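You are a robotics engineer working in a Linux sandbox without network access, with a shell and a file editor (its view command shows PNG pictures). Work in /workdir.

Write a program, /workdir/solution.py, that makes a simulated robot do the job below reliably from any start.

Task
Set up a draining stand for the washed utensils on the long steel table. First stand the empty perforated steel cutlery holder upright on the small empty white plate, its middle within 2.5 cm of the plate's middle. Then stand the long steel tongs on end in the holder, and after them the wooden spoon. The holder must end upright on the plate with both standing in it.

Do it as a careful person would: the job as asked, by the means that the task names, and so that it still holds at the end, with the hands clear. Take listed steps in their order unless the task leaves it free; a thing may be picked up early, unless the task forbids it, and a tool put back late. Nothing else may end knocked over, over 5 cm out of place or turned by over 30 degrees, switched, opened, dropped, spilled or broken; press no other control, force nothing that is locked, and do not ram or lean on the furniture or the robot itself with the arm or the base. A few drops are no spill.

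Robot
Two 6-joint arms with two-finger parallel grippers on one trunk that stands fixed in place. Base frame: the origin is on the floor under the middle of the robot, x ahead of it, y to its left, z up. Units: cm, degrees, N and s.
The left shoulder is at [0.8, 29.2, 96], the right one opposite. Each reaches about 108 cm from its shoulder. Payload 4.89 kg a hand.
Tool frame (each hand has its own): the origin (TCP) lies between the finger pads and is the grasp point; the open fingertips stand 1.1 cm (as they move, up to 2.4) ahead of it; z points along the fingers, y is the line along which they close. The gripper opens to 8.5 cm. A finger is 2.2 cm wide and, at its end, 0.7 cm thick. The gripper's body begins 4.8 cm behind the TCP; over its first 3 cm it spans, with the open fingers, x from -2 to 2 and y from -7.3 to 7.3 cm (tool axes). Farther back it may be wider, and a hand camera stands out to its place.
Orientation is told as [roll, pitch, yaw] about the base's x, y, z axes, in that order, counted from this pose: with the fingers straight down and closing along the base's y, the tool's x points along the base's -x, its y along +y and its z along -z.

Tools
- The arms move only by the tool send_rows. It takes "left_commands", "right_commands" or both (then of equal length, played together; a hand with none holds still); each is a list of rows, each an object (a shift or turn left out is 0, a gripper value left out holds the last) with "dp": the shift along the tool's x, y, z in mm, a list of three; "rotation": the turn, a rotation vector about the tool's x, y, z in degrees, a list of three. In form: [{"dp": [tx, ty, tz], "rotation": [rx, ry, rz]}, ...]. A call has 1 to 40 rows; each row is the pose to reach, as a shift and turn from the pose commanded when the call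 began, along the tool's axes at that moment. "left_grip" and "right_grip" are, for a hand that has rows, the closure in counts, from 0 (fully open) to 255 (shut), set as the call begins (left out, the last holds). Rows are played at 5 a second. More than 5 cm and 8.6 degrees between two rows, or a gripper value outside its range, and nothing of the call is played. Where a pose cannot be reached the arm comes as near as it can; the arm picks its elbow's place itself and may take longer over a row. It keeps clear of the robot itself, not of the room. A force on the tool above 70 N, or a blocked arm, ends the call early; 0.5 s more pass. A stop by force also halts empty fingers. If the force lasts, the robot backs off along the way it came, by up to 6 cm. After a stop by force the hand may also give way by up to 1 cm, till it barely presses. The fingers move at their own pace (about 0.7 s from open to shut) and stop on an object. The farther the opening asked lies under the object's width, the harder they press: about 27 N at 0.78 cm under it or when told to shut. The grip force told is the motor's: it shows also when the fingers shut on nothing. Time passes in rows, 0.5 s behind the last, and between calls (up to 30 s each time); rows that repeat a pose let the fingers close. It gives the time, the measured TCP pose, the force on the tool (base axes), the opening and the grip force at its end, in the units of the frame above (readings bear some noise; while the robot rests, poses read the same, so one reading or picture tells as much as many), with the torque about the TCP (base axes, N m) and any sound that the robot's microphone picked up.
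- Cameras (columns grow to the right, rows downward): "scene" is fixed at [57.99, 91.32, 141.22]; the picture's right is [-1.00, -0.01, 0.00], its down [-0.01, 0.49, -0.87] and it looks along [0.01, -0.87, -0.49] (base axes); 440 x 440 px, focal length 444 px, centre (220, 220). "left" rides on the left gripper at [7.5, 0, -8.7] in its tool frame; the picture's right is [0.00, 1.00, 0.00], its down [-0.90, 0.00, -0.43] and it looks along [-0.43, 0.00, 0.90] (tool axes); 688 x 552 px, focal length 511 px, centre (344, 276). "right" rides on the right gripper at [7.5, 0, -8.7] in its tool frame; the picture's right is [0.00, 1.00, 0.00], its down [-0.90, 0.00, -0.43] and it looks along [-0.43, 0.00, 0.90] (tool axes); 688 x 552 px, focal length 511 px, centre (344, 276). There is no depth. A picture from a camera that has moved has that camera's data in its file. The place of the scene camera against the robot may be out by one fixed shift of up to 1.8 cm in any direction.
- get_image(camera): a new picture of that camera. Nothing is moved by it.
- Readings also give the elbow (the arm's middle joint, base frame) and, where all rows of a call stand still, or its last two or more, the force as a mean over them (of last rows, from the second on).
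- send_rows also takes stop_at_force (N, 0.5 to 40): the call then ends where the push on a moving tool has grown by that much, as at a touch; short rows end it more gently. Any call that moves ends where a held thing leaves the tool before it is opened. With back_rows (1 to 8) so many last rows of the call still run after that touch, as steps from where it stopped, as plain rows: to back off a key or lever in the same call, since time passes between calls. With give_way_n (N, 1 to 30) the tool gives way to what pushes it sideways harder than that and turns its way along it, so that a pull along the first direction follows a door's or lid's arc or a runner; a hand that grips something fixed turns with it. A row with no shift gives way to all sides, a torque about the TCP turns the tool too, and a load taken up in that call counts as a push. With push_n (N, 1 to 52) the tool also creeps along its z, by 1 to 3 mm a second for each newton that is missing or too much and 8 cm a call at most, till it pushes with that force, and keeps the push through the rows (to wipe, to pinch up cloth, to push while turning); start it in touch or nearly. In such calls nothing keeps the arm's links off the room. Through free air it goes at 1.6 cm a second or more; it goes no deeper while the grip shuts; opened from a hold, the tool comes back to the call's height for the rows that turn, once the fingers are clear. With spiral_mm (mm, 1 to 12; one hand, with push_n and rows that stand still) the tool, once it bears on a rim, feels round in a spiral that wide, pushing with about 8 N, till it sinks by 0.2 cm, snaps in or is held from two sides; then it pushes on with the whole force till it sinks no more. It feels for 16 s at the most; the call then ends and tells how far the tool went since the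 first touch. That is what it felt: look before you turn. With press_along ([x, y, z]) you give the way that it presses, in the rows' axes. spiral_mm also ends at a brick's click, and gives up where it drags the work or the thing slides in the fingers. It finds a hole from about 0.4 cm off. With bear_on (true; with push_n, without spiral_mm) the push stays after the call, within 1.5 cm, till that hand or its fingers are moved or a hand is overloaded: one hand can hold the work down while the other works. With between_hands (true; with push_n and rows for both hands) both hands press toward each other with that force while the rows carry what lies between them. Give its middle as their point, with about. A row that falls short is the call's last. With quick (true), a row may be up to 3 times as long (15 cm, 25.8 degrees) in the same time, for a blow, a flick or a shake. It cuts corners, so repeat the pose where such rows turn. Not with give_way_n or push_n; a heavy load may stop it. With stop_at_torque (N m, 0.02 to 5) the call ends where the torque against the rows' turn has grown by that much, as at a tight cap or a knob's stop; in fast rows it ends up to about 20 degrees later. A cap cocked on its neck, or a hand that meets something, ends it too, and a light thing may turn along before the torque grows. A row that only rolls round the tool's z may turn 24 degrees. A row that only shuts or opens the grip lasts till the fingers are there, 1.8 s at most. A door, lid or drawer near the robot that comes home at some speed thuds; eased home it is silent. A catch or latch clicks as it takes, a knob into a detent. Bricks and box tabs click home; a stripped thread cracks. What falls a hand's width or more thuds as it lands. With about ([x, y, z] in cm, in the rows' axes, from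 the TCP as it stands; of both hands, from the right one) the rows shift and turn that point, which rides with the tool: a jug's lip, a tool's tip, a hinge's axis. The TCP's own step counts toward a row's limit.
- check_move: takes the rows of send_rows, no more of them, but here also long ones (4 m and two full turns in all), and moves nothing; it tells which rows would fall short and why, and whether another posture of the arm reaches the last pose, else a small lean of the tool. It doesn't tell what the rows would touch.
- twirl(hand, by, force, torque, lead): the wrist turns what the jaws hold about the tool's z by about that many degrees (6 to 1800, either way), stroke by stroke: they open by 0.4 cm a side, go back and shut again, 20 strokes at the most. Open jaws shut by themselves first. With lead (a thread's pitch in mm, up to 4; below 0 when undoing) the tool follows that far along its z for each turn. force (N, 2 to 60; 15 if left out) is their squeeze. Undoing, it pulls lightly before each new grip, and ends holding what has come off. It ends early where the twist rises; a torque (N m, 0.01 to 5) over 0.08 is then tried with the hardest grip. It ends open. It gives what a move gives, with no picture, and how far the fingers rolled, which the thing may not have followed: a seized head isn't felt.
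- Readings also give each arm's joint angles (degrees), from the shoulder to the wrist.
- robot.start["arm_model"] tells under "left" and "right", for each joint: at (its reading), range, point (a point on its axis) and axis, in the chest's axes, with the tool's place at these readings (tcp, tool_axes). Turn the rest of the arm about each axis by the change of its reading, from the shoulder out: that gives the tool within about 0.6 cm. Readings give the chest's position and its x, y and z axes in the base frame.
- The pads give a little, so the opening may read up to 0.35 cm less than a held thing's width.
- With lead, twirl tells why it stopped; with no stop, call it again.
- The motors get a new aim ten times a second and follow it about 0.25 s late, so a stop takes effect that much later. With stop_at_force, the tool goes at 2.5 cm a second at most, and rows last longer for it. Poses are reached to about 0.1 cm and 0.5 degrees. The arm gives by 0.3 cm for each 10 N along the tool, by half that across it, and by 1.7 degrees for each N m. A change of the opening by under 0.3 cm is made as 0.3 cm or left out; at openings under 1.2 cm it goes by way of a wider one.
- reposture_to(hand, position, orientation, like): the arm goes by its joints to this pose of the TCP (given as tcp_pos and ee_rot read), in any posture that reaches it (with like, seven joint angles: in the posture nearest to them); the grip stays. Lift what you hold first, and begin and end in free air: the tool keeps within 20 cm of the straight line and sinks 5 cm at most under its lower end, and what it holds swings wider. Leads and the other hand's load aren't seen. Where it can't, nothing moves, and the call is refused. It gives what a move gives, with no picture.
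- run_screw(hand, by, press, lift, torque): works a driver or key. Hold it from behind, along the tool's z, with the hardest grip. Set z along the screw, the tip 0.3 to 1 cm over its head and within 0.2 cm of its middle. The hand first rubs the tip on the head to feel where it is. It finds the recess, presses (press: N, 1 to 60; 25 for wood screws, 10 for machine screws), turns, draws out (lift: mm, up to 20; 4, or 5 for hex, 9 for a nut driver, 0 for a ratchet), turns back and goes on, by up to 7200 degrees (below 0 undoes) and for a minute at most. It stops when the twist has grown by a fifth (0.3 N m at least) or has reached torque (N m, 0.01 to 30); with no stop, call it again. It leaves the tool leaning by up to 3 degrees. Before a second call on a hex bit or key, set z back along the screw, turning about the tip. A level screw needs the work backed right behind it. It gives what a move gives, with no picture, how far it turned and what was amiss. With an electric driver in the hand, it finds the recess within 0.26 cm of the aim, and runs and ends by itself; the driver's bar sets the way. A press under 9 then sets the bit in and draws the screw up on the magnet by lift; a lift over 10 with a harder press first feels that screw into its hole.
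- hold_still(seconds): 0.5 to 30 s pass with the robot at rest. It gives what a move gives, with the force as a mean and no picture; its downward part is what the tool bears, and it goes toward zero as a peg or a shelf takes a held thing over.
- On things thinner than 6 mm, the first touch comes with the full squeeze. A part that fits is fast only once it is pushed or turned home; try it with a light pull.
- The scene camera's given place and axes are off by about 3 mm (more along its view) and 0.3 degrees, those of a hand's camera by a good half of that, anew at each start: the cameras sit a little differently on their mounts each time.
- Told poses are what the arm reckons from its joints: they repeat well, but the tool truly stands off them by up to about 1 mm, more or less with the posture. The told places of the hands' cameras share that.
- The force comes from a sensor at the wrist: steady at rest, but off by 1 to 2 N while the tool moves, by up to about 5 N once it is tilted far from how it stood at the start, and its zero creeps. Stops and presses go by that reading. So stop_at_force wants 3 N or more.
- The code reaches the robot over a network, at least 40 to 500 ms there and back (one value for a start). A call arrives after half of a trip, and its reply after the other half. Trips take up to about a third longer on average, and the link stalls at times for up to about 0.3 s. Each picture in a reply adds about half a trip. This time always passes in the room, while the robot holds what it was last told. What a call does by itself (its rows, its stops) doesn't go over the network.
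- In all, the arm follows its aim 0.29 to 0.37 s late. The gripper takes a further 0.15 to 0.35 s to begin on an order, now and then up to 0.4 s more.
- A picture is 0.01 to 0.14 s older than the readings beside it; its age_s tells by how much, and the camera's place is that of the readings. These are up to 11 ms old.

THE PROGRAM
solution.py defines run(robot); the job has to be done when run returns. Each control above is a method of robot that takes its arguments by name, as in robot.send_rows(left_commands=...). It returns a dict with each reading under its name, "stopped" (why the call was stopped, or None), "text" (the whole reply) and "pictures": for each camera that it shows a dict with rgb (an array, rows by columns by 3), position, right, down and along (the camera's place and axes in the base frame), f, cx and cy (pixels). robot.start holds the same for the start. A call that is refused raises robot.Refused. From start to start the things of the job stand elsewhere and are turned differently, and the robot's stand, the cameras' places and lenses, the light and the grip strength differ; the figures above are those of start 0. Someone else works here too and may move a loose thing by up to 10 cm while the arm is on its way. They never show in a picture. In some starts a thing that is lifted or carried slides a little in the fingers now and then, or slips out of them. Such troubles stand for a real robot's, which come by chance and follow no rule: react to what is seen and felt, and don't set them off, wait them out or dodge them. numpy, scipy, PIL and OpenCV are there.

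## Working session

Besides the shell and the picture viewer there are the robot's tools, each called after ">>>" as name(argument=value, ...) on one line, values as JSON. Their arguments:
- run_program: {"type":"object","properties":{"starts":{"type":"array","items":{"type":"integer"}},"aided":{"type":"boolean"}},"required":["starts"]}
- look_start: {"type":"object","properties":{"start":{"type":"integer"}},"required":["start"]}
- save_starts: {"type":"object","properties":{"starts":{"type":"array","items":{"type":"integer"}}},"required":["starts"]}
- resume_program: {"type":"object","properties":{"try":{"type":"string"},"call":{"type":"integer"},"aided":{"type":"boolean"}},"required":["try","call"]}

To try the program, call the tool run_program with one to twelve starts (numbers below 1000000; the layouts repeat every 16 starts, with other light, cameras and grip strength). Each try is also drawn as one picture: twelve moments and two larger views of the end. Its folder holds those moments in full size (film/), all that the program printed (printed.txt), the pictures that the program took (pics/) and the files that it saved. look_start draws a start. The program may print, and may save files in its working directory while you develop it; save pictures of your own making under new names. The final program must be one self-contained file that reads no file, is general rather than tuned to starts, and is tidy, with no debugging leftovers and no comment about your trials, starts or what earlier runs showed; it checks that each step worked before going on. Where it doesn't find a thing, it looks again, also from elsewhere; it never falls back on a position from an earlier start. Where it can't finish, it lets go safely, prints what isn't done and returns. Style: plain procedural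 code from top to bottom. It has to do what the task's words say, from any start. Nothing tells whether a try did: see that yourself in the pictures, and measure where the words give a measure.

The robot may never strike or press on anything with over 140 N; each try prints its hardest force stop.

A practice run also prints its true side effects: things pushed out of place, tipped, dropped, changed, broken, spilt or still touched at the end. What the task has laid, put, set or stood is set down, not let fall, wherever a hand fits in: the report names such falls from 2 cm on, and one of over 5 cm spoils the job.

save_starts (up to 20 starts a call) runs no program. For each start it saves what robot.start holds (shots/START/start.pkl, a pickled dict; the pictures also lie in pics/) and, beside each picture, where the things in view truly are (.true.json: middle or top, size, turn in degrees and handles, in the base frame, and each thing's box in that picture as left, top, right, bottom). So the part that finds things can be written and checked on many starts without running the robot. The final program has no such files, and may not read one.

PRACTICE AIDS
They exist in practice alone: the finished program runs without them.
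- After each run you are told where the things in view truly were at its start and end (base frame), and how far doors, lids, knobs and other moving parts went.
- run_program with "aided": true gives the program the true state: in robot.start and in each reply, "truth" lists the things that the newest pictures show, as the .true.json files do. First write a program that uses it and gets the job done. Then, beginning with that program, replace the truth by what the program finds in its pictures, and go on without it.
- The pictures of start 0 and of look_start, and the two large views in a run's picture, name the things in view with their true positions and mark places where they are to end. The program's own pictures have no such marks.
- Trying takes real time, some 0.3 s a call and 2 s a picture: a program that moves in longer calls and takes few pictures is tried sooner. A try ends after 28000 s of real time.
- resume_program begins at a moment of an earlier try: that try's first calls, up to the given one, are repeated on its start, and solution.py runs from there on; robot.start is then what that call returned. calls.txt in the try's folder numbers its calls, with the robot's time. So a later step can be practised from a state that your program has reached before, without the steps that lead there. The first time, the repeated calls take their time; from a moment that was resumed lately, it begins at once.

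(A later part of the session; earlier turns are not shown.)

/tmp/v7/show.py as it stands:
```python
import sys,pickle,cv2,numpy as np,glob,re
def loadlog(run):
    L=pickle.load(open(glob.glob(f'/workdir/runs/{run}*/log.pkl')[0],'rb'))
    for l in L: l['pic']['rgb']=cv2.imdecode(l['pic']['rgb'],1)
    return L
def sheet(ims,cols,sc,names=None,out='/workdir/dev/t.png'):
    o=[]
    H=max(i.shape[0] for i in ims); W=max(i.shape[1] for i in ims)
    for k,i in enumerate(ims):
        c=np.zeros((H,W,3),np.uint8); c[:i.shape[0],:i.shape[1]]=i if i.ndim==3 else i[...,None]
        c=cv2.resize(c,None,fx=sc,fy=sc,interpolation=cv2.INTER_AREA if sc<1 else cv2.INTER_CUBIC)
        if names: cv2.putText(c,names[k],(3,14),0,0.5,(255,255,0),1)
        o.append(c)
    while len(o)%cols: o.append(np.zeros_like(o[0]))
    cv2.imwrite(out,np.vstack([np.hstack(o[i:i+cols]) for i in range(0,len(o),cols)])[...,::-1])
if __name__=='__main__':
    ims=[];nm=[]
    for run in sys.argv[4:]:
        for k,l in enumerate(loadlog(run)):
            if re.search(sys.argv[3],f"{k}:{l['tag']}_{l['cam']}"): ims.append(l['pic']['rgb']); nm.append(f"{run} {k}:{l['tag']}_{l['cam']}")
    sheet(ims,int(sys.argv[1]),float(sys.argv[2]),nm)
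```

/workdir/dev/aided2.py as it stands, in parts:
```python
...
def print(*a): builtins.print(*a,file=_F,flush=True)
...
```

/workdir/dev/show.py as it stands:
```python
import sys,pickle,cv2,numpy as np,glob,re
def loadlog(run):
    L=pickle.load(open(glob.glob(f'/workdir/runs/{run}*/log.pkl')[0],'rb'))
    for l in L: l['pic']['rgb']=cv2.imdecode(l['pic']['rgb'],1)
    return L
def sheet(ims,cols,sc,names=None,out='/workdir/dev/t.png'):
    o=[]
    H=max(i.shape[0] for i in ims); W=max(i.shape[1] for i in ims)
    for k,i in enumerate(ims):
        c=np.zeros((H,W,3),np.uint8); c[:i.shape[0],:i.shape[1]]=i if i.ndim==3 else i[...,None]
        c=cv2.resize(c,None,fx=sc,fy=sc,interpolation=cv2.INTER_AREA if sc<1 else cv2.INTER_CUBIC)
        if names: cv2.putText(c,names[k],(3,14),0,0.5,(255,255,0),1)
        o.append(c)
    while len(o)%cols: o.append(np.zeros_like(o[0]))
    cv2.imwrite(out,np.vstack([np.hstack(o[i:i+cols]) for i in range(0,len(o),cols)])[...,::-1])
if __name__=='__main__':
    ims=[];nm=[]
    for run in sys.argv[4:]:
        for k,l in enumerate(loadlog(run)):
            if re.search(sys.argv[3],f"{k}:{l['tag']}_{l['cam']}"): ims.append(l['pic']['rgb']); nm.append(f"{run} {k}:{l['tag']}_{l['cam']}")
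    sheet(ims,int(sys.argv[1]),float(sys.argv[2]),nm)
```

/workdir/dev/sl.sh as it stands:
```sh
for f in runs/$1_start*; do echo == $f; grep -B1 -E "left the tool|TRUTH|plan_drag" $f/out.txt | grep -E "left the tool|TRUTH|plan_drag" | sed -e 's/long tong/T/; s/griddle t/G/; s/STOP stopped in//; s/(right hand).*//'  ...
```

>>> run_program(starts=[94,97,88,99])

```text
start 94: the program ran to its end; ended at 361 s after 154 calls; force stops 0; side effects: none; picture: runs/061_start94/film.png
truly, at the start (base frame, cm): cutlery holder middle [82.5, 18.9, 91.8], turned 12.0 degrees; side plate middle [74.3, -14.7, 85.9], turned 9.0 degrees; long tongs middle [69.4, -42.7, 86.3], turned -77.0 degrees; wooden spoon middle [69.1, 19.4, 85.8], turned -95.0 degrees
truly, at the end (base frame, cm): cutlery holder middle [73.6, -15.1, 92.5], turned -12.0 degrees; side plate middle [74.3, -14.7, 85.9], turned 9.0 degrees; long tongs middle [77.5, -16.3, 101.9], turned 13.0 degrees; wooden spoon middle [73.4, -9.9, 101.3], turned 91.0 degrees; serving spoon middle [83.4, -40.7, 100.0], turned 119.0 degrees
truly, parts that move: tongs arm turns from 0 (shut) to 14 (open) degrees: -0 at the start, -0 to -0 on the way, -0 at the end
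Done. The holder is 0.7 cm off the plate's middle.

start 97: the program ran to its end; ended at 374 s after 166 calls; force stops 0; side effects: none; picture: runs/061_start97/film.png
truly, at the start (base frame, cm): cutlery holder middle [87.5, 19.7, 91.8], turned 87.0 degrees; side plate middle [81.6, -0.3, 85.9], turned 75.0 degrees; long tongs middle [74.4, -42.7, 86.3], turned -77.0 degrees; wooden spoon middle [76.0, 30.8, 85.8], turned -90.0 degrees
truly, at the end (base frame, cm): cutlery holder middle [81.5, -0.4, 92.5], turned 76.0 degrees; side plate middle [81.6, -0.3, 85.9], turned 75.0 degrees; long tongs middle [85.6, -1.1, 101.8], turned 8.0 degrees; wooden spoon middle [81.6, 4.9, 101.4], turned 77.0 degrees
truly, parts that move: tongs arm turns from 0 (shut) to 14 (open) degrees: -0 at the start, -0 to -0 on the way, -0 at the end
Done. The holder is 0.3 cm off the plate's middle.

start 88: the program ran to its end; ended at 473 s after 199 calls; force stops 0; side effects: none; picture: runs/061_start88/film.png
truly, at the start (base frame, cm): cutlery holder middle [81.3, 16.1, 91.8], turned 86.0 degrees; side plate middle [75.8, -13.3, 85.9], turned -12.0 degrees; long tongs middle [69.4, -42.7, 86.3], turned -77.0 degrees; wooden spoon middle [71.0, 30.8, 85.8], turned -90.0 degrees
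truly, at the end (base frame, cm): cutlery holder middle [75.8, -13.1, 92.5], turned 68.0 degrees; side plate middle [75.8, -13.3, 85.9], turned -12.0 degrees; long tongs middle [79.9, -14.3, 101.9], turned 4.0 degrees; wooden spoon middle [76.0, -7.8, 101.5], turned 77.0 degrees; serving spoon middle [83.3, -40.7, 100.0], turned 119.0 degrees; griddle turner middle [76.2, -45.6, 95.7], turned -73.0 degrees
truly, parts that move: tongs arm turns from 0 (shut) to 14 (open) degrees: -0 at the start, -0 to -0 on the way, -0 at the end
Done. The holder is 0.2 cm off the plate's middle.

start 99: the program ran to its end; ended at 293 s after 137 calls; force stops 0; side effects: none; picture: runs/061_start99/film.png
truly, at the start (base frame, cm): cutlery holder middle [76.6, 12.7, 91.8], turned 75.0 degrees; side plate middle [74.0, -10.0, 85.9], turned -90.0 degrees; long tongs middle [64.4, -42.7, 86.3], turned -77.0 degrees; wooden spoon middle [64.0, 21.7, 85.8], turned 95.0 degrees
truly, at the end (base frame, cm): cutlery holder middle [73.4, -9.9, 92.5], turned 64.0 degrees; side plate middle [74.0, -10.0, 85.9], turned -90.0 degrees; long tongs middle [77.4, -11.2, 101.8], turned 1.0 degrees; wooden spoon middle [73.4, -4.6, 101.5], turned 76.0 degrees; griddle turner middle [72.2, -44.5, 99.4], turned -74.0 degrees; serving spoon middle [78.3, -40.7, 100.0], turned 119.0 degrees; serving spoon middle [80.0, -37.3, 99.3], turned 136.0 degrees; serving spoon middle [80.8, -43.4, 99.7], turned 92.0 degrees; serving spoon middle [83.7, -34.9, 100.4], turned 99.0 degrees
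truly, parts that move: tongs arm turns from 0 (shut) to 14 (open) degrees: -0 at the start, -0 to -0 on the way, -0 at the end
Done. The holder is 0.6 cm off the plate's middle.
```

```bash
cd /workdir && cp dev/core.py solution.py && cat dev/harness.py && sh dev/sl.sh 061; grep -v "^  pic" runs/061_start94/out.txt | cut -c1-190 | tail -60
```

```text
# ================= practice harness (not part of the final program)
import builtins, pickle, time, traceback
_F=open('out.txt','w'); LOG=[]; TRUTH={}
def log(*a): builtins.print(*a,file=_F,flush=True)
np.set_printoptions(precision=2,suppress=True,linewidth=200)
NAMES={'plate':'side plate','holder':'cutlery holder','tongs':'long tongs','spoon':'wooden spoon'}
def _tr(name):
    t=TRUTH.get(NAMES[name]); return t and (t['centre'],t.get('yaw'),t.get('tilt'),t.get('foot_top_z'))
def _short(v):
    if isinstance(v,np.ndarray) and v.shape==(4,4): return f'<{v[:3,3]} x{v[:3,0]}>'
    if isinstance(v,np.ndarray): return str(v) if v.size<8 else f'arr{v.shape}'
    if isinstance(v,dict): return 'pic'
    if isinstance(v,(list,tuple)): return '['+','.join(_short(k) for k in v[:6])+']'
    if isinstance(v,float): return '%.2f'%v
    return str(v) if isinstance(v,(str,int,bool,np.bool_,type(None))) else ''
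def _wrap(fn,args=True):
    f=globals()[fn]
    def g(*a,**k):
        t=time.process_time(); r=f(*a,**k)
        names=[x for x in a if isinstance(x,str)]
        log(f"  {fn}{names} -> {_short(r)} cpu {time.process_time()-t:.1f}",*[_tr(n) for n in names if n in NAMES and fn in('fit','stands_in_holder','put_in','reach_down')])
        return r
    globals()[fn]=g
for fn in 'fit plan_holder plan_drag plan_pick plan_stand reach_down load hangs carry_holder locate put_in stands_in_holder reachable lay_back survey inspect'.split(): _wrap(fn)
_play=play
def play(robot,hand,poses,width=None,**o):
    r=_play(robot,hand,poses,width,**o)
    for t in now.get('truth') or []: TRUTH[t['name']]=t
    E=np.linalg.inv(poses[-1])@tool(hand); e=np.linalg.norm(E[:3,3])
    log(f"t={now['time']} {hand[0]} {now[hand+'_tcp_pos']} {now[hand+'_ee_rot']} w {now[hand+'_gripper_width']} F {now[hand+'_contact_force']}",o or '',('ERR %.1f q %s'%(e,now[hand+'_joint angles'])) if e>0.4 and r else '',('STOP '+now['stopped'][:70]) if now['stopped'] else '',[l for l in now['text'].split('\n') if 'sound' in l or 'thud' in l] or '')
    return r
def look(robot,hand,T=None):
    import sys
    if T is not None: move(robot,hand,[T],width=OPEN)
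    r=robot.get_image(camera=hand); p=r['pictures'][hand]
    for t in r.get('truth') or []: TRUTH[t['name']]=t
    f=sys._getframe(1); tag=f.f_code.co_name if f.f_code.co_name[0]!='<' else f.f_back.f_code.co_name
    LOG.append(dict(tag=tag,cam=hand,truth=r.get('truth'),pic=dict(p),tools={h:tool(h) for h in SIDE},widths={h:now[h+'_gripper_width'] for h in SIDE},world={k:v for k,v in world.items() if k!='clutter'}))
    log('  pic',len(LOG)-1,tag,hand)
    return prepared(p,tool(hand),now[hand+'_gripper_width'])
_run=run
def run(robot):
    now['arm_model']={'left':{'point':[[6.,42.,0.]]},'right':{'point':[[6.,-42.,0.]]}}
    try: _run(robot)
    except Exception: log(traceback.format_exc()); raise
    finally:
        for l in LOG: l['pic']['rgb']=cv2.imencode('.png',l['pic']['rgb'])[1]
        pickle.dump(LOG,open('log.pkl','wb')); pickle.dump(world,open('world.pkl','wb'))
        log('END',[(n,_tr(n)) for n in NAMES])
== runs/061_start88
  plan_drag['right', 'tongs'] -> [<[ 75.55 -41.33  87.17] x[-0.6   0.04 -0.8 ]>,<[ 66.91 -41.49  87.17] x[-0.6  -0.05 -0.8 ]>] cpu
t=322.4 l [72.94, 27.91, 90.27] [0.1, 19.8, -90.1] w 1.17 F [-0.6, -1.4, -0.4]    row 3 (left hand): the held thing left the tool;
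t=367.9 l [72.91, 27.92, 97.44] [0.4, 20.2, -90.0] w 1.09 F [-0.2, -2.0, -0.1]    row 8 (left hand): the held thing left the tool;
== runs/061_start94
t=165.7 r [67.3, -42.11, 90.79] [0.1, 19.9, -89.9] w 0.0 F [0.9, 1.5, 0.7]    row 6 
== runs/061_start97
t=146.5 r [72.49, -43.13, 99.95] [0.1, 20.1, -89.8] w 0.0 F [0.1, -0.2, 0.4]    row 9 
t=187.7 r [72.64, -42.93, 101.31] [-0.1, 19.8, -90.2] w 0.0 F [0.0, 0.4, 0.2]    row 10 
== runs/061_start99
t=261.3 r [46.24, -47.44, 134.56] [-0.4, -44.6, 50.0] w 8.51 F [2.2, 3.0, 1.8]    
t=264.7 l [60.27, 23.81, 123.94] [0.0, -5.4, -0.2] w 8.51 F [-0.2, -0.1, -0.6]    
t=268.1 l [66.7, 13.94, 126.42] [0.2, 4.2, 0.1] w 8.51 F [-0.5, -0.3, -0.2]    
  fit['spoon'] -> [<[70.48 36.67 85.8 ] x[-0.08 -1.    0.  ]>,[0.62 0.63]] cpu 0.1 None
  locate['left', 'spoon'] -> True cpu 0.8
  reachable['left'] -> True cpu 0.0
  reachable['left'] -> True cpu 0.0
  plan_pick['left', 'spoon'] -> [<[68.8  16.57 87.63] x[0.08 0.94 0.34]>,3.60,<[18.27  0.    8.76] x[-0.94 -0.   -0.34]>,[<[68.8  16.57 88.83] x[0.08 0.94 0.34]>,<[72.72 16.58 90.28] x[0.11 
t=275.4 l [68.01, 6.32, 115.9] [-0.2, 20.1, -94.7] w 3.56 F [-1.8, 0.2, -0.6]    
t=278.9 l [68.44, 11.34, 101.65] [0.2, 19.7, -95.0] w 3.56 F [-1.7, -0.1, -0.4]    
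  fit['spoon'] -> [<[70.52 36.4  85.8 ] x[-0.08 -1.    0.  ]>,[0.71]] cpu 0.1 None
t=281.4 l [68.67, 14.91, 92.3] [0.1, 20.2, -94.4] w 3.56 F [-1.6, 0.1, -0.3]    
  fit['spoon'] -> [<[70.54 36.58 85.8 ] x[-0.08 -1.    0.  ]>,[0.7]] cpu 0.0 None
t=284.9 l [68.91, 16.18, 88.62] [0.0, 19.9, -94.8] w 3.56 F [-1.3, -0.1, 0.0] {'stop_at_force': 5}   
t=289.6 l [68.91, 16.58, 87.57] [0.0, 19.9, -94.8] w 3.56 F [-1.5, 0.0, 0.1] {'stop_at_force': 4}  STOP stopped in row 19 (left hand): the force on the tool changed by as muc 
t=290.8 l [68.91, 16.58, 87.76] [0.0, 19.9, -94.8] w 3.56 F [-0.9, 0.0, -0.4]    
  fit['spoon'] -> [<[70.52 36.49 85.8 ] x[-0.08 -1.    0.  ]>,[0.67]] cpu 0.0 None
  reach_down['left', 'spoon'] -> True cpu 0.2 None
t=294.0 l [68.91, 16.58, 87.77] [0.0, 19.9, -94.8] w 1.58 F [-1.3, -0.2, -0.5]    
t=295.8 l [72.67, 16.6, 90.29] [-0.3, 20.2, -97.0] w 1.58 F [-2.1, 0.2, -1.1]    
t=301.6 l [72.64, 16.57, 120.94] [-0.1, 20.1, -96.6] w 1.58 F [-1.7, 0.1, -2.1]    
  reachable['left'] -> True cpu 0.0
  plan_stand['left', 'spoon'] -> [0.48,[ 73.49 -18.22  86.  ],[ 73.49 -13.92  99.  ],[ 73.49 -11.42  99.  ],-16.34] cpu 1.0
t=311.6 l [71.54, -5.74, 124.0] [-52.0, -67.2, 33.3] w 1.58 F [2.6, -2.2, -2.3]    
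  fit['holder'] -> [<[ 73.52 -15.4   99.  ] x[1. 0. 0.]>,[0.47]] cpu 0.1 None
  fit['spoon'] -> [<[ 73.37 -12.83 104.72] x[0.   0.32 0.95]>,[0.4]] cpu 0.1 None
t=314.2 l [71.6, -5.95, 122.31] [-47.6, -65.7, 35.3] w 1.58 F [2.3, -1.5, -2.3]    
t=324.3 l [71.62, -8.53, 105.65] [-62.6, -59.4, 49.5] w 1.58 F [2.2, -1.5, -2.1] {'stop_at_force': 4}   
t=329.6 l [71.52, -8.5, 104.12] [-62.8, -59.3, 50.1] w 1.58 F [2.1, -1.5, -0.5] {'stop_at_force': 3}  STOP stopped in row 22 (left hand): the force on the tool changed by as muc 
t=332.4 l [71.52, -8.51, 104.12] [-62.7, -59.3, 50.1] w 2.81 F [1.8, -1.5, -1.0]    
t=336.4 l [66.93, -7.13, 105.3] [-62.7, -59.3, 50.1] w 2.81 F [1.5, -2.0, -1.6]    
t=338.9 l [54.73, -3.64, 120.39] [-62.6, -59.3, 50.0] w 2.81 F [2.6, -2.2, -1.7]    
  put_in['left', 'spoon'] -> True cpu 1.3 None
t=342.9 l [56.9, 9.45, 128.62] [-0.3, -29.7, -55.2] w 8.51 F [2.0, -0.9, -0.1]    
t=345.4 r [56.77, -39.8, 128.65] [0.1, -29.5, 55.1] w 8.51 F [1.3, 2.3, 1.3]    
  fit['plate'] -> [<[ 74.17 -15.24  86.75] x[1. 0. 0.]>,[0.18 0.39]] cpu 0.1 None
  fit['holder'] -> [<[ 73.53 -15.47  99.1 ] x[ 1.   -0.    0.03]>,[0.37 0.38]] cpu 0.2 None
  fit['holder'] -> [<[ 73.52 -15.47  99.  ] x[1. 0. 0.]>,[0.36 0.33]] cpu 0.1 None
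  fit['tongs'] -> [<[ 76.   -14.96  86.04] x[0.12 0.03 0.99]>,[0.43 0.56]] cpu 0.3 None
  fit['tongs'] -> [<[ 75.99 -14.99  86.08] x[0.12 0.03 0.99]>,[0.43 0.55]] cpu 0.3 None
  fit['tongs'] -> [<[ 76.85 -13.67  85.68] x[-0.05  0.12  0.99]>,[0.21 0.57]] cpu 1.0 None
  fit['tongs'] -> [<[ 76.93 -13.52  85.68] x[-0.05  0.12  0.99]>,[0.22 0.57]] cpu 0.3 None
  fit['tongs'] -> [<[ 76.69 -14.51  86.56] x[-0.08  0.1   0.99]>,[0.21 0.54]] cpu 1.0 None
  fit['tongs'] -> [<[ 76.65 -14.15  86.63] x[-0.08  0.09  0.99]>,[0.22 0.55]] cpu 0.3 None
  fit['tongs'] -> [<[ 76.23 -15.43  85.87] x[-0.05  0.16  0.99]>,[0.25 0.52]] cpu 0.9 None
  fit['tongs'] -> [<[ 76.42 -15.63  85.8 ] x[-0.06  0.17  0.98]>,[0.26 0.53]] cpu 0.4 None
  stands_in_holder['tongs'] -> True cpu 4.5 None
  fit['spoon'] -> [<[ 73.72 -18.55  87.38] x[-0.02  0.52  0.85]>,[0.63 0.39]] cpu 0.2 None
  fit['spoon'] -> [<[ 73.58 -18.62  87.25] x[-0.01  0.52  0.85]>,[0.62 0.4 ]] cpu 0.2 None
  fit['spoon'] -> [<[ 73.56 -18.68  87.34] x[-0.01  0.53  0.85]>,[0.61 0.4 ]] cpu 0.6 None
  fit['spoon'] -> [<[ 73.6  -18.61  87.29] x[-0.01  0.52  0.85]>,[0.62 0.4 ]] cpu 0.2 None
  fit['spoon'] -> [<[ 73.47 -18.57  87.24] x[-0.01  0.52  0.85]>,[0.63 0.39]] cpu 0.5 None
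  fit['spoon'] -> [<[ 73.58 -18.6   87.24] x[-0.01  0.52  0.85]>,[0.62 0.39]] cpu 0.2 None
  fit['spoon'] -> [<[ 73.42 -18.75  86.54] x[-0.    0.51  0.86]>,[0.59 0.44]] cpu 0.5 None
  fit['spoon'] -> [<[ 73.5  -18.66  87.25] x[-0.01  0.52  0.85]>,[0.62 0.39]] cpu 0.2 None
  stands_in_holder['spoon'] -> True cpu 2.9 None
  inspect[] -> [tongs,spoon] cpu 8.1
t=357.1 l [43.97, 33.95, 125.11] [0.2, 0.2, 0.3] w 8.51 F [0.5, 0.1, -0.3]    
t=360.5 r [44.03, -34.01, 124.94] [-0.2, 0.0, -0.2] w 8.51 F [0.3, 0.1, 0.2]    
END [('plate', None), ('holder', None), ('tongs', None), ('spoon', None)]
```

```bash
cd /workdir && cmp solution.py dev/core_v9.py && cmp solution.py runs/060_start99/solution.py && echo "clean v9 in place" && grep -nE "open\(|pickle|truth|imread|import " solution.py
```

```text
clean v9 in place
6:import itertools
8:import cv2
9:import numpy as np
10:from scipy import fft, ndimage
11:from scipy.spatial import cKDTree
12:from scipy.spatial.transform import Rotation
```

>>> run_program(starts=[100,101,102,103,104,105,106,107,108,109,110,111])

```text
start 100: the program ran to its end; ended at 280 s after 135 calls; force stops 0; side effects: none; picture: runs/062_start100/film.png
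truly, at the start (base frame, cm): cutlery holder middle [83.4, 11.3, 91.8], turned 4.0 degrees; side plate middle [80.2, -12.8, 85.9], turned -82.0 degrees; long tongs middle [69.4, -47.7, 86.3], turned -77.0 degrees; wooden spoon middle [71.0, 25.8, 85.8], turned -90.0 degrees
truly, at the end (base frame, cm): cutlery holder middle [79.6, -13.6, 92.5], turned -11.0 degrees; side plate middle [80.2, -12.8, 85.9], turned -82.0 degrees; long tongs middle [83.5, -14.8, 101.9], turned 13.0 degrees; wooden spoon middle [79.1, -8.4, 101.2], turned 93.0 degrees; griddle turner middle [77.2, -49.5, 99.4], turned -74.0 degrees
truly, parts that move: tongs arm turns from 0 (shut) to 14 (open) degrees: -0 at the start, -0 to -0 on the way, -0 at the end
Done. The holder is 0.7 cm off the plate's middle.

start 101: the program ran to its end; ended at 288 s after 139 calls; force stops 0; side effects: none; picture: runs/062_start101/film.png
truly, at the start (base frame, cm): cutlery holder middle [71.5, 9.6, 91.8], turned 18.0 degrees; side plate middle [71.1, -18.1, 85.9], turned 79.0 degrees; long tongs middle [64.4, -47.7, 86.3], turned -77.0 degrees; wooden spoon middle [76.9, 43.8, 85.8], turned -85.0 degrees
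truly, at the end (base frame, cm): cutlery holder middle [71.6, -18.2, 92.5], turned 14.0 degrees; side plate middle [71.1, -18.1, 85.9], turned 79.0 degrees; long tongs middle [75.4, -20.3, 101.7], turned -18.0 degrees; wooden spoon middle [73.4, -13.2, 101.4], turned 61.0 degrees; griddle turner middle [72.2, -49.5, 99.4], turned -74.0 degrees; serving spoon middle [78.3, -45.7, 100.0], turned 119.0 degrees; serving spoon middle [80.0, -42.3, 99.3], turned 136.0 degrees; tongs arm middle [76.1, -16.1, 104.3], turned to -0.0 degrees (shut 0.0, open 14.0); serving spoon middle [80.8, -48.4, 99.7], turned 92.0 degrees; serving spoon middle [83.7, -39.9, 100.4], turned 99.0 degrees
truly, parts that move: tongs arm turns from 0 (shut) to 14 (open) degrees: -0 at the start, -0 to -0 on the way, -0 at the end
Done. The holder is 0.7 cm off the plate's middle.

start 102: the program ran to its end; ended at 271 s after 127 calls; force stops 0; side effects: none; picture: runs/062_start102/film.png
truly, at the start (base frame, cm): cutlery holder middle [77.0, 6.0, 91.8], turned -90.0 degrees; side plate middle [67.1, -19.9, 85.9], turned -89.0 degrees; long tongs middle [64.4, -47.7, 86.3], turned -77.0 degrees; wooden spoon middle [66.0, 25.8, 85.8], turned -90.0 degrees
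truly, at the end (base frame, cm): cutlery holder middle [67.1, -20.0, 92.5], turned -108.0 degrees; side plate middle [67.1, -19.9, 85.9], turned -89.0 degrees; long tongs middle [70.5, -22.6, 101.5], turned -38.0 degrees; wooden spoon middle [68.5, -15.0, 101.5], turned 61.0 degrees; tongs arm middle [71.3, -18.5, 104.4], turned to -0.0 degrees (shut 0.0, open 14.0); griddle turner middle [72.2, -49.5, 99.4], turned -74.0 degrees; serving spoon middle [78.3, -45.7, 100.0], turned 119.0 degrees; serving spoon middle [80.0, -42.3, 99.3], turned 136.0 degrees; serving spoon middle [80.8, -48.4, 99.7], turned 92.0 degrees; serving spoon middle [83.7, -39.9, 100.4], turned 99.0 degrees
truly, parts that move: tongs arm turns from 0 (shut) to 14 (open) degrees: -0 at the start, -0 to -0 on the way, -0 at the end
Done. The holder is 0.2 cm off the plate's middle.

start 103: the program ran to its end; ended at 268 s after 130 calls; force stops 0; side effects: none; picture: runs/062_start103/film.png
truly, at the start (base frame, cm): cutlery holder middle [77.0, 11.0, 91.8], turned -90.0 degrees; side plate middle [70.7, -11.8, 85.9], turned -86.0 degrees; long tongs middle [64.4, -42.7, 86.3], turned -77.0 degrees; wooden spoon middle [66.0, 30.8, 85.8], turned -90.0 degrees
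truly, at the end (base frame, cm): cutlery holder middle [70.7, -11.8, 92.5], turned -106.0 degrees; side plate middle [70.7, -11.8, 85.9], turned -86.0 degrees; long tongs middle [71.2, -16.4, 100.5], turned -103.0 degrees; wooden spoon middle [69.4, -17.1, 101.2], turned -97.0 degrees; griddle turner middle [72.2, -44.5, 99.4], turned -74.0 degrees; tongs arm middle [70.1, -13.1, 104.1], turned to -0.0 degrees (shut 0.0, open 14.0); serving spoon middle [78.4, -40.7, 100.0], turned 119.0 degrees; serving spoon middle [80.0, -37.2, 99.3], turned 136.0 degrees; serving spoon middle [80.8, -43.4, 99.7], turned 92.0 degrees; serving spoon middle [83.7, -34.9, 100.4], turned 99.0 degrees
truly, parts that move: tongs arm turns from 0 (shut) to 14 (open) degrees: -0 at the start, -0 to -0 on the way, -0 at the end
Done. The holder is 0.5 cm off the plate's middle.

start 104: the program ran to its end; ended at 271 s after 127 calls; force stops 0; side effects: none; picture: runs/062_start104/film.png
truly, at the start (base frame, cm): cutlery holder middle [81.3, 16.1, 91.8], turned 86.0 degrees; side plate middle [75.8, -13.3, 85.9], turned -12.0 degrees; long tongs middle [69.4, -42.7, 86.3], turned -77.0 degrees; wooden spoon middle [71.0, 30.8, 85.8], turned -90.0 degrees; griddle turner middle [77.2, -44.5, 99.4], turned -75.0 degrees; serving spoon middle [83.3, -40.7, 100.0], turned 119.0 degrees; serving spoon middle [85.0, -37.3, 99.3], turned 136.0 degrees; serving spoon middle [88.7, -34.9, 100.4], turned 99.0 degrees; serving spoon middle [88.4, -45.7, 100.0], turned -66.0 degrees; tongs arm middle [74.3, -44.1, 86.0], turned to -0.0 degrees (shut 0.0, open 14.0)
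truly, at the end (base frame, cm): cutlery holder middle [76.4, -13.6, 92.5], turned 70.0 degrees; side plate middle [75.8, -13.3, 85.9], turned -12.0 degrees; long tongs middle [80.3, -14.8, 101.8], turned -1.0 degrees; wooden spoon middle [76.5, -8.3, 101.5], turned 78.0 degrees; griddle turner middle [77.2, -44.5, 99.4], turned -74.0 degrees; serving spoon middle [83.3, -40.7, 100.0], turned 119.0 degrees
truly, parts that move: tongs arm turns from 0 (shut) to 14 (open) degrees: -0 at the start, -0 to -0 on the way, -0 at the end
Done. The holder is 1.4 cm off the plate's middle.

start 105: the program ran to its end; ended at 383 s after 166 calls; force stops 0; side effects: none; picture: runs/062_start105/film.png
truly, at the start (base frame, cm): cutlery holder middle [64.4, 5.2, 91.8], turned -91.0 degrees; side plate middle [69.2, -16.4, 85.9], turned -49.0 degrees; long tongs middle [64.4, -47.7, 86.3], turned -77.0 degrees; wooden spoon middle [75.4, 32.4, 85.8], turned -102.0 degrees
truly, at the end (base frame, cm): cutlery holder middle [69.3, -16.1, 92.5], turned -102.0 degrees; side plate middle [69.2, -16.4, 85.9], turned -49.0 degrees; long tongs middle [66.0, -19.5, 99.8], turned -124.0 degrees; wooden spoon middle [70.8, -11.1, 101.6], turned 91.0 degrees; tongs arm middle [67.4, -16.7, 103.8], turned to -0.0 degrees (shut 0.0, open 14.0); serving spoon middle [78.4, -45.7, 100.0], turned 119.0 degrees; serving spoon middle [80.0, -42.2, 99.3], turned 136.0 degrees; griddle turner middle [71.3, -50.7, 95.8], turned -74.0 degrees; serving spoon middle [80.8, -48.4, 99.7], turned 92.0 degrees; serving spoon middle [83.7, -39.9, 100.4], turned 99.0 degrees
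truly, parts that move: tongs arm turns from 0 (shut) to 14 (open) degrees: -0 at the start, -0 to -0 on the way, -0 at the end
Done. The holder is 0.8 cm off the plate's middle.

start 106: the program ran to its end; ended at 331 s after 134 calls; force stops 0; side effects: none; picture: runs/062_start106/film.png
truly, at the start (base frame, cm): cutlery holder middle [82.0, 6.0, 91.8], turned -90.0 degrees; side plate middle [76.0, -13.1, 85.9], turned -111.0 degrees; long tongs middle [69.4, -47.7, 86.3], turned -77.0 degrees; wooden spoon middle [69.2, 28.3, 85.8], turned -98.0 degrees
truly, at the end (base frame, cm): cutlery holder middle [75.8, -13.2, 92.5], turned -103.0 degrees; side plate middle [76.0, -13.1, 85.9], turned -111.0 degrees; long tongs middle [74.2, -17.4, 99.7], turned -109.0 degrees; wooden spoon middle [75.4, -7.7, 101.5], turned 79.0 degrees; tongs arm middle [75.1, -14.6, 103.7], turned to -0.0 degrees (shut 0.0, open 14.0)
truly, parts that move: tongs arm turns from 0 (shut) to 14 (open) degrees: -0 at the start, -0 to -0 on the way, -0 at the end
Done. The holder is 0.1 cm off the plate's middle.

start 107: the program ran to its end; ended at 264 s after 125 calls; force stops 0; side effects: none; picture: runs/062_start107/film.png
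truly, at the start (base frame, cm): cutlery holder middle [76.8, 8.8, 91.8], turned 18.0 degrees; side plate middle [69.4, -11.9, 85.9], turned -119.0 degrees; long tongs middle [64.4, -42.7, 86.3], turned -77.0 degrees; wooden spoon middle [71.4, 39.9, 85.8], turned -115.0 degrees
truly, at the end (base frame, cm): cutlery holder middle [69.6, -12.0, 92.5], turned 7.0 degrees; side plate middle [69.4, -11.9, 85.9], turned -119.0 degrees; long tongs middle [73.5, -12.7, 101.9], turned 14.0 degrees; wooden spoon middle [71.2, -17.2, 101.2], turned -73.0 degrees; griddle turner middle [72.2, -44.5, 99.4], turned -74.0 degrees; serving spoon middle [78.3, -40.7, 100.0], turned 119.0 degrees; serving spoon middle [80.0, -37.3, 99.3], turned 136.0 degrees; serving spoon middle [80.8, -43.4, 99.7], turned 92.0 degrees; tongs arm middle [73.2, -8.3, 104.2], turned to -0.0 degrees (shut 0.0, open 14.0); serving spoon middle [83.7, -34.9, 100.4], turned 99.0 degrees
truly, parts that move: tongs arm turns from 0 (shut) to 14 (open) degrees: -0 at the start, -0 to -0 on the way, -0 at the end
Done. The holder is 0.5 cm off the plate's middle.

start 108: the program ran to its end; ended at 291 s after 136 calls; force stops 0; side effects: none; picture: runs/062_start108/film.png
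truly, at the start (base frame, cm): cutlery holder middle [82.7, 30.7, 91.8], turned -87.0 degrees; side plate middle [75.6, -1.2, 85.9], turned -165.0 degrees; long tongs middle [69.4, -42.7, 86.3], turned -77.0 degrees; wooden spoon middle [71.0, 30.8, 85.8], turned -90.0 degrees
truly, at the end (base frame, cm): cutlery holder middle [75.1, -1.1, 92.5], turned -112.0 degrees; side plate middle [75.6, -1.2, 85.9], turned -165.0 degrees; long tongs middle [79.1, -1.4, 101.9], turned 19.0 degrees; wooden spoon middle [74.0, -6.4, 101.5], turned -87.0 degrees; griddle turner middle [77.2, -44.5, 99.4], turned -74.0 degrees; serving spoon middle [83.3, -40.7, 100.0], turned 119.0 degrees
truly, parts that move: tongs arm turns from 0 (shut) to 14 (open) degrees: -0 at the start, -0 to -0 on the way, -0 at the end
Done. The holder is 0.4 cm off the plate's middle.

start 109: the program ran to its end; ended at 311 s after 139 calls; force stops 0; side effects: none; picture: runs/062_start109/film.png
truly, at the start (base frame, cm): cutlery holder middle [87.6, 26.3, 91.8], turned 108.0 degrees; side plate middle [82.6, -3.5, 85.9], turned -71.0 degrees; long tongs middle [74.4, -42.7, 86.3], turned -77.0 degrees; wooden spoon middle [74.9, 37.0, 85.8], turned -93.0 degrees
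truly, at the end (base frame, cm): cutlery holder middle [82.9, -3.5, 92.5], turned 98.0 degrees; side plate middle [82.6, -3.5, 85.9], turned -71.0 degrees; long tongs middle [86.7, -5.6, 101.6], turned -26.0 degrees; wooden spoon middle [82.9, 1.9, 101.4], turned 79.0 degrees
truly, parts that move: tongs arm turns from 0 (shut) to 14 (open) degrees: -0 at the start, -0 to -0 on the way, -0 at the end
Done. The holder is 0.5 cm off the plate's middle.

start 110: the program ran to its end; ended at 275 s after 136 calls; force stops 0; side effects: none; picture: runs/062_start110/film.png
truly, at the start (base frame, cm): cutlery holder middle [82.5, 18.9, 91.8], turned 12.0 degrees; side plate middle [74.3, -14.7, 85.9], turned 9.0 degrees; long tongs middle [69.4, -42.7, 86.3], turned -77.0 degrees; wooden spoon middle [69.2, 19.3, 85.8], turned -95.0 degrees
truly, at the end (base frame, cm): cutlery holder middle [73.2, -15.0, 92.5], turned -16.0 degrees; side plate middle [74.3, -14.7, 85.9], turned 9.0 degrees; long tongs middle [77.3, -16.4, 101.8], turned 0.0 degrees; wooden spoon middle [74.5, -9.9, 101.4], turned 63.0 degrees; griddle turner middle [77.2, -44.5, 99.4], turned -74.0 degrees; serving spoon middle [83.3, -40.7, 100.0], turned 119.0 degrees; tongs arm middle [77.1, -12.0, 104.3], turned to -0.0 degrees (shut 0.0, open 14.0)
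truly, parts that move: tongs arm turns from 0 (shut) to 14 (open) degrees: -0 at the start, -0 to -0 on the way, -0 at the end
Done. The holder is 1.1 cm off the plate's middle.

start 111: the program ran to its end; ended at 269 s after 136 calls; force stops 0; side effects: none; picture: runs/062_start111/film.png
truly, at the start (base frame, cm): cutlery holder middle [82.0, 11.0, 91.8], turned -90.0 degrees; side plate middle [79.3, -7.8, 85.9], turned -91.0 degrees; long tongs middle [69.4, -42.7, 86.3], turned -77.0 degrees; wooden spoon middle [81.3, 36.9, 85.8], turned -103.0 degrees
truly, at the end (base frame, cm): cutlery holder middle [78.8, -7.8, 92.5], turned -105.0 degrees; side plate middle [79.3, -7.8, 85.9], turned -91.0 degrees; long tongs middle [82.6, -9.1, 101.8], turned -8.0 degrees; wooden spoon middle [78.5, -2.4, 101.2], turned 86.0 degrees; griddle turner middle [77.2, -44.5, 99.4], turned -74.0 degrees; serving spoon middle [83.4, -40.7, 100.0], turned 119.0 degrees
truly, parts that move: tongs arm turns from 0 (shut) to 14 (open) degrees: -0 at the start, -0 to -0 on the way, -0 at the end
Done. The holder is 0.5 cm off the plate's middle.
```

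```bash
cd /workdir && cmp solution.py dev/core_v9.py && cmp solution.py runs/062_start111/solution.py && echo "solution.py is the file that ran" && cd dev && python3 - <<'E'
import glob,cv2,shutil,numpy as np
from show import sheet
# true end places (holder, plate) from the run reports
E={88:(75.2,-13.3,75.8,-13.3),89:(68.7,-16.1,69.2,-16.4),90:(76.3,-13.5,76.0,-13.1),91:(69.5,-11.8,69.4,-11.9),
92:(75.1,-1.2,75.6,-1.2),93:(82.6,-3.6,82.6,-3.5),94:(74.7,-15.2,74.3,-14.7),95:(79.4,-7.8,79.3,-7.8),96:(75.9,-5.0,75.6,-5.1),
97:(81.6,-0.3,81.6,-0.3),98:(80.9,-15.4,80.5,-15.3),99:(73.4,-10,74,-10),100:(79.6,-13.6,80.2,-12.8),101:(71.6,-18.2,71.1,-18.1),
102:(67.1,-20,67.1,-19.9),103:(70.7,-11.8,70.7,-11.8),104:(76.4,-13.6,75.8,-13.3),105:(69.3,-16.1,69.2,-16.4),106:(75.8,-13.2,76,-13.1),
107:(69.6,-12,69.4,-11.9),108:(75.1,-1.1,75.6,-1.2),109:(82.9,-3.5,82.6,-3.5),110:(73.2,-15,74.3,-14.7),111:(78.8,-7.8,79.3,-7.8)}
for s,(a,b,c,d) in E.items():
    r=glob.glob(f'/workdir/runs/06[02]_start{s}')[0]
    fs=sorted(glob.glob(r+'/pics/*.png'))[18:]
    print(s,'off %.1f'%np.hypot(a-c,b-d),len(fs),''.join(f.split('_')[-1][0] for f in fs))
ims=[];nm=[]
for s in range(100,112):
    for f in sorted(glob.glob(f'/workdir/runs/062_start{s}/pics/*.png'))[-2:]:
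        ims.append(cv2.imread(f)[...,::-1][:500,94:594].copy()); nm.append(f'{s} '+f.split('/')[-1][:-4])
sheet(ims,6,0.64,nm,out='/workdir/dev/t_ends.png')
E
```

```text
solution.py is the file that ran
88 off 0.6 36 lllllllrrlrrllrrrrrrllrllllllllllrlr
89 off 0.6 28 lllllllrrllrrrrrrllrlllllrlr
90 off 0.5 24 lllrrllrrrrrrllrlllllrlr
91 off 0.1 28 lllllllrrllrrrrrrllrlllllrlr
92 off 0.5 57 lllrrlrrllrrrrrrrrrrrrrrrrrlllllrrrrrrrrrrrrrrllrlllllrlr
93 off 0.1 24 lllrrllrrrrrrllrlllllrlr
94 off 0.6 44 lllrrllrrrrrrllrlllllllllllllllllllllllllrlr
95 off 0.1 32 lllrrllrrrrrrrrrrrrrrllrlllllrlr
96 off 0.3 28 lllllllrrllrrrrrrllrlllllrlr
97 off 0.0 34 lllrrllrrrrrrllrlllllllllllllllrlr
98 off 0.4 36 lllrrllrrrrrrrrrrrrrrllrlllllllllrlr
99 off 0.6 33 lllrrlrrllrrrrrrrrrrrllrlllllrrlr
100 off 1.0 27 lllrrlrrllrrrrrrllrlllllrlr
101 off 0.5 28 lllllllrrllrrrrrrllrlllllrlr
102 off 0.1 24 lllrrllrrrrrrllrlllllrlr
103 off 0.0 26 lllrrllrrrrrrllrlllllrlrlr
104 off 0.7 24 lllrrllrrrrrrllrlllllrlr
105 off 0.3 36 lllrrllrrrrrrrrrrrrrrllrlrlllllrlrlr
106 off 0.2 28 lllrrllrrrrrrllrlllllrlrlrlr
107 off 0.2 24 lllrrllrrrrrrllrlllllrlr
108 off 0.5 27 lllrrlrrllrrrrrrllrlllllrlr
109 off 0.3 28 lllllllrrllrrrrrrllrlllllrlr
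110 off 1.1 27 lllrrlrrllrrrrrrllrlllllrlr
111 off 0.5 27 lllrrlrrllrrrrrrllrlllllrlr
```

View /workdir/dev/t_ends.png

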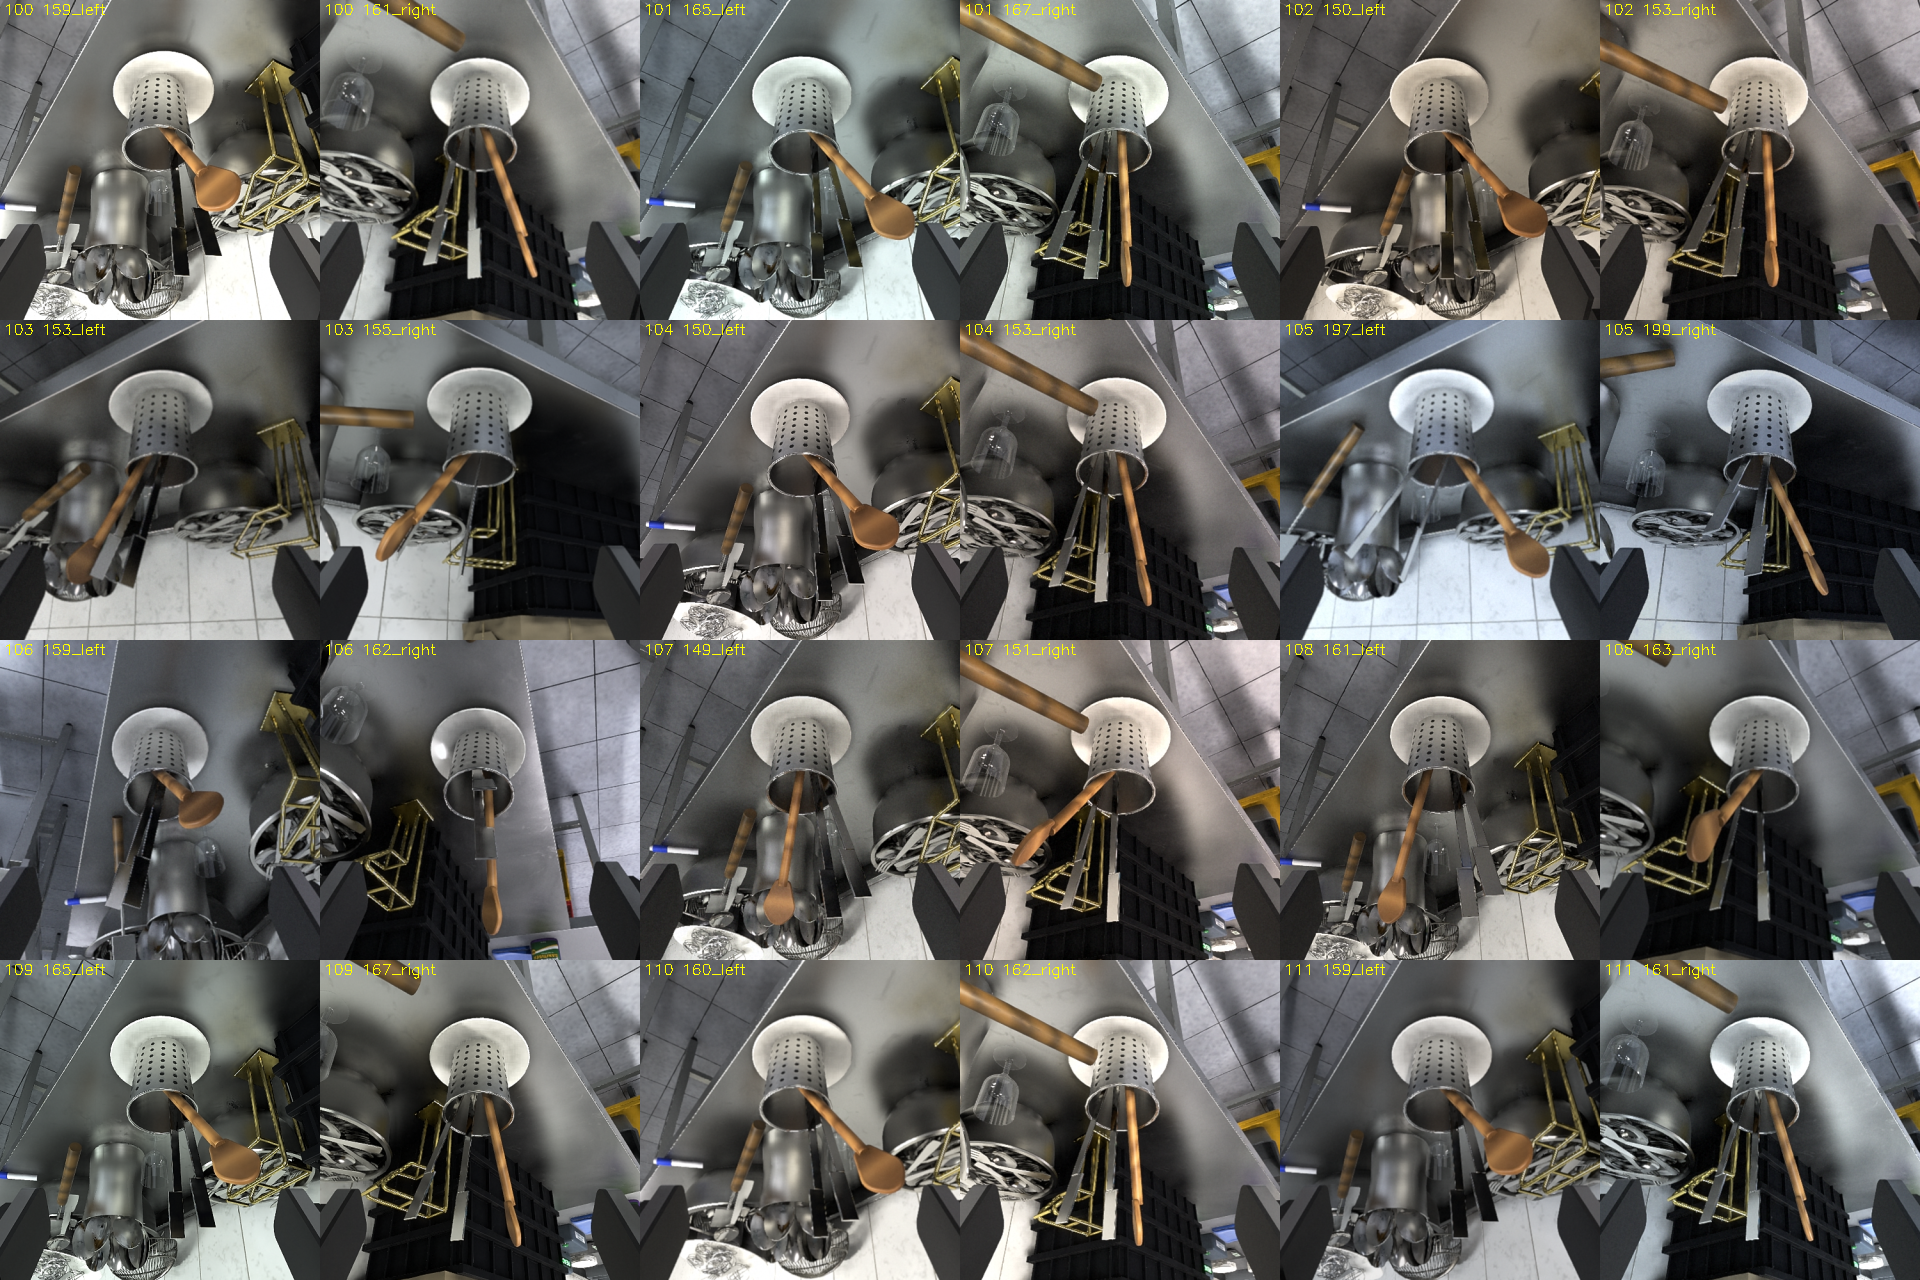

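```bash
cd /workdir/dev && python3 - <<'E'
import glob,cv2,json,numpy as np
from show import sheet
ims=[];nm=[]
for s in (105,106):
    fs=sorted(glob.glob(f'/workdir/runs/062_start{s}/pics/*.png'))[26:]
    ims+=[cv2.imread(f)[...,::-1].copy() for f in fs]; nm+=[f'{s} '+f.split('/')[-1][:-4] for f in fs]
sheet(ims,8,0.34,nm,out='/workdir/dev/t_a.png')
ims=[];nm=[]
for s in range(100,112):
    f=sorted(glob.glob(f'/workdir/runs/062_start{s}/film/*.png'))[-1]
    ims.append(cv2.imread(f)[...,::-1].copy()); nm.append(str(s))
sheet(ims,4,0.8,nm,out='/workdir/dev/t_b.png')
E
grep -h -i -A12 "griddle" $(grep -l -i griddle /workdir/shots/*/pics/*.true.json | head -1) | tr -d '\n ' | cut -c1-900; echo
grep -h "TRUTH" /workdir/runs/*/out.txt 2>/dev/null | grep -i griddle | tail -4 | cut -c1-260; cat diag.py | head -30
```

```text
{"time_s":0.0,"things":[{"name":"cutleryholder","centre":[82.0,6.0,91.8],"size":[11.0,10.8,13.5],"yaw":-90.0,"tilt":0,"foot_top_z":[85.0,98.5],"box":[226,434,329,552]},{"name":"sideplate","centre":[76.0,-13.1,85.9],"size":[18.0,17.7,1.8],"yaw":-111.0,"tilt":0,"foot_top_z":[85.0,86.8],"box":[143,385,209,485]},{"name":"longtongs","centre":[69.4,-47.7,86.3],"size":[31.5,4.9,2.6],"yaw":-77.0,"tilt":0,"foot_top_z":[85.0,87.6]},{"name":"woodenspoon","centre":[69.2,28.3,85.8],"size":[34.4,5.3,1.6],"yaw":-98.0,"tilt":0,"foot_top_z":[85.0,86.6],"box":[325,353,522,401]},{"name":"griddleturner","centre":[77.2,-49.5,99.4],"size":[42.0,6.0,2.5],"yaw":-75.0,"tilt":9,"foot_top_z":[95.4,103.3]},{"name":"servingspoon","centre":[83.3,-45.7,100.0],"size":[28.3,6.4,2.1],"yaw":119.0,"tilt":81,"foot_top_z":[85.8,114.2]},{"name":"servingspoon","centre":[85.0,-42.3,99.3],"size":[28.3,6.4,2.1],"yaw":136.0,"tilt"

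TRUTH [('long tong', [71.7, -40.5, 119.0], -81.0, 2, [117.6, 120.4]), ('griddle t', [82.2, -44.5, 99.4], -74.0, 9, [95.4, 103.4])]
TRUTH [('long tong', [71.7, -40.5, 119.0], -81.0, 2, [117.6, 120.4]), ('griddle t', [82.2, -44.5, 99.4], -74.0, 9, [95.4, 103.4])]
TRUTH [('long tong', [71.7, -40.5, 119.0], -81.0, 2, [117.6, 120.4]), ('griddle t', [82.2, -44.5, 99.4], -74.0, 9, [95.4, 103.4])]
TRUTH [('long tong', [71.7, -40.5, 119.0], -81.0, 2, [117.6, 120.4]), ('griddle t', [82.2, -44.5, 99.4], -74.0, 9, [95.4, 103.4])]

def _truth(robot,hand='left'):
    q=robot.get_image(camera=hand)
    log('TRUTH',[(t['name'][:9],t['centre'],t.get('yaw'),t.get('tilt'),t.get('foot_top_z')) for t in q['truth'] if t['name'] in ('long tongs','griddle turner')])
def _run(robot):
    now.update(robot.start)
    log(now['text'][:900])
    for k in range(2): _truth(robot,'right'); _truth(robot)
    G=tool('right')
    move(robot,'right',[shifted(G,UP*(121-G[2,3]))],cm=2); log(now['right_finger_force'])
    for k in range(2): _truth(robot,'right'); _truth(robot)
```

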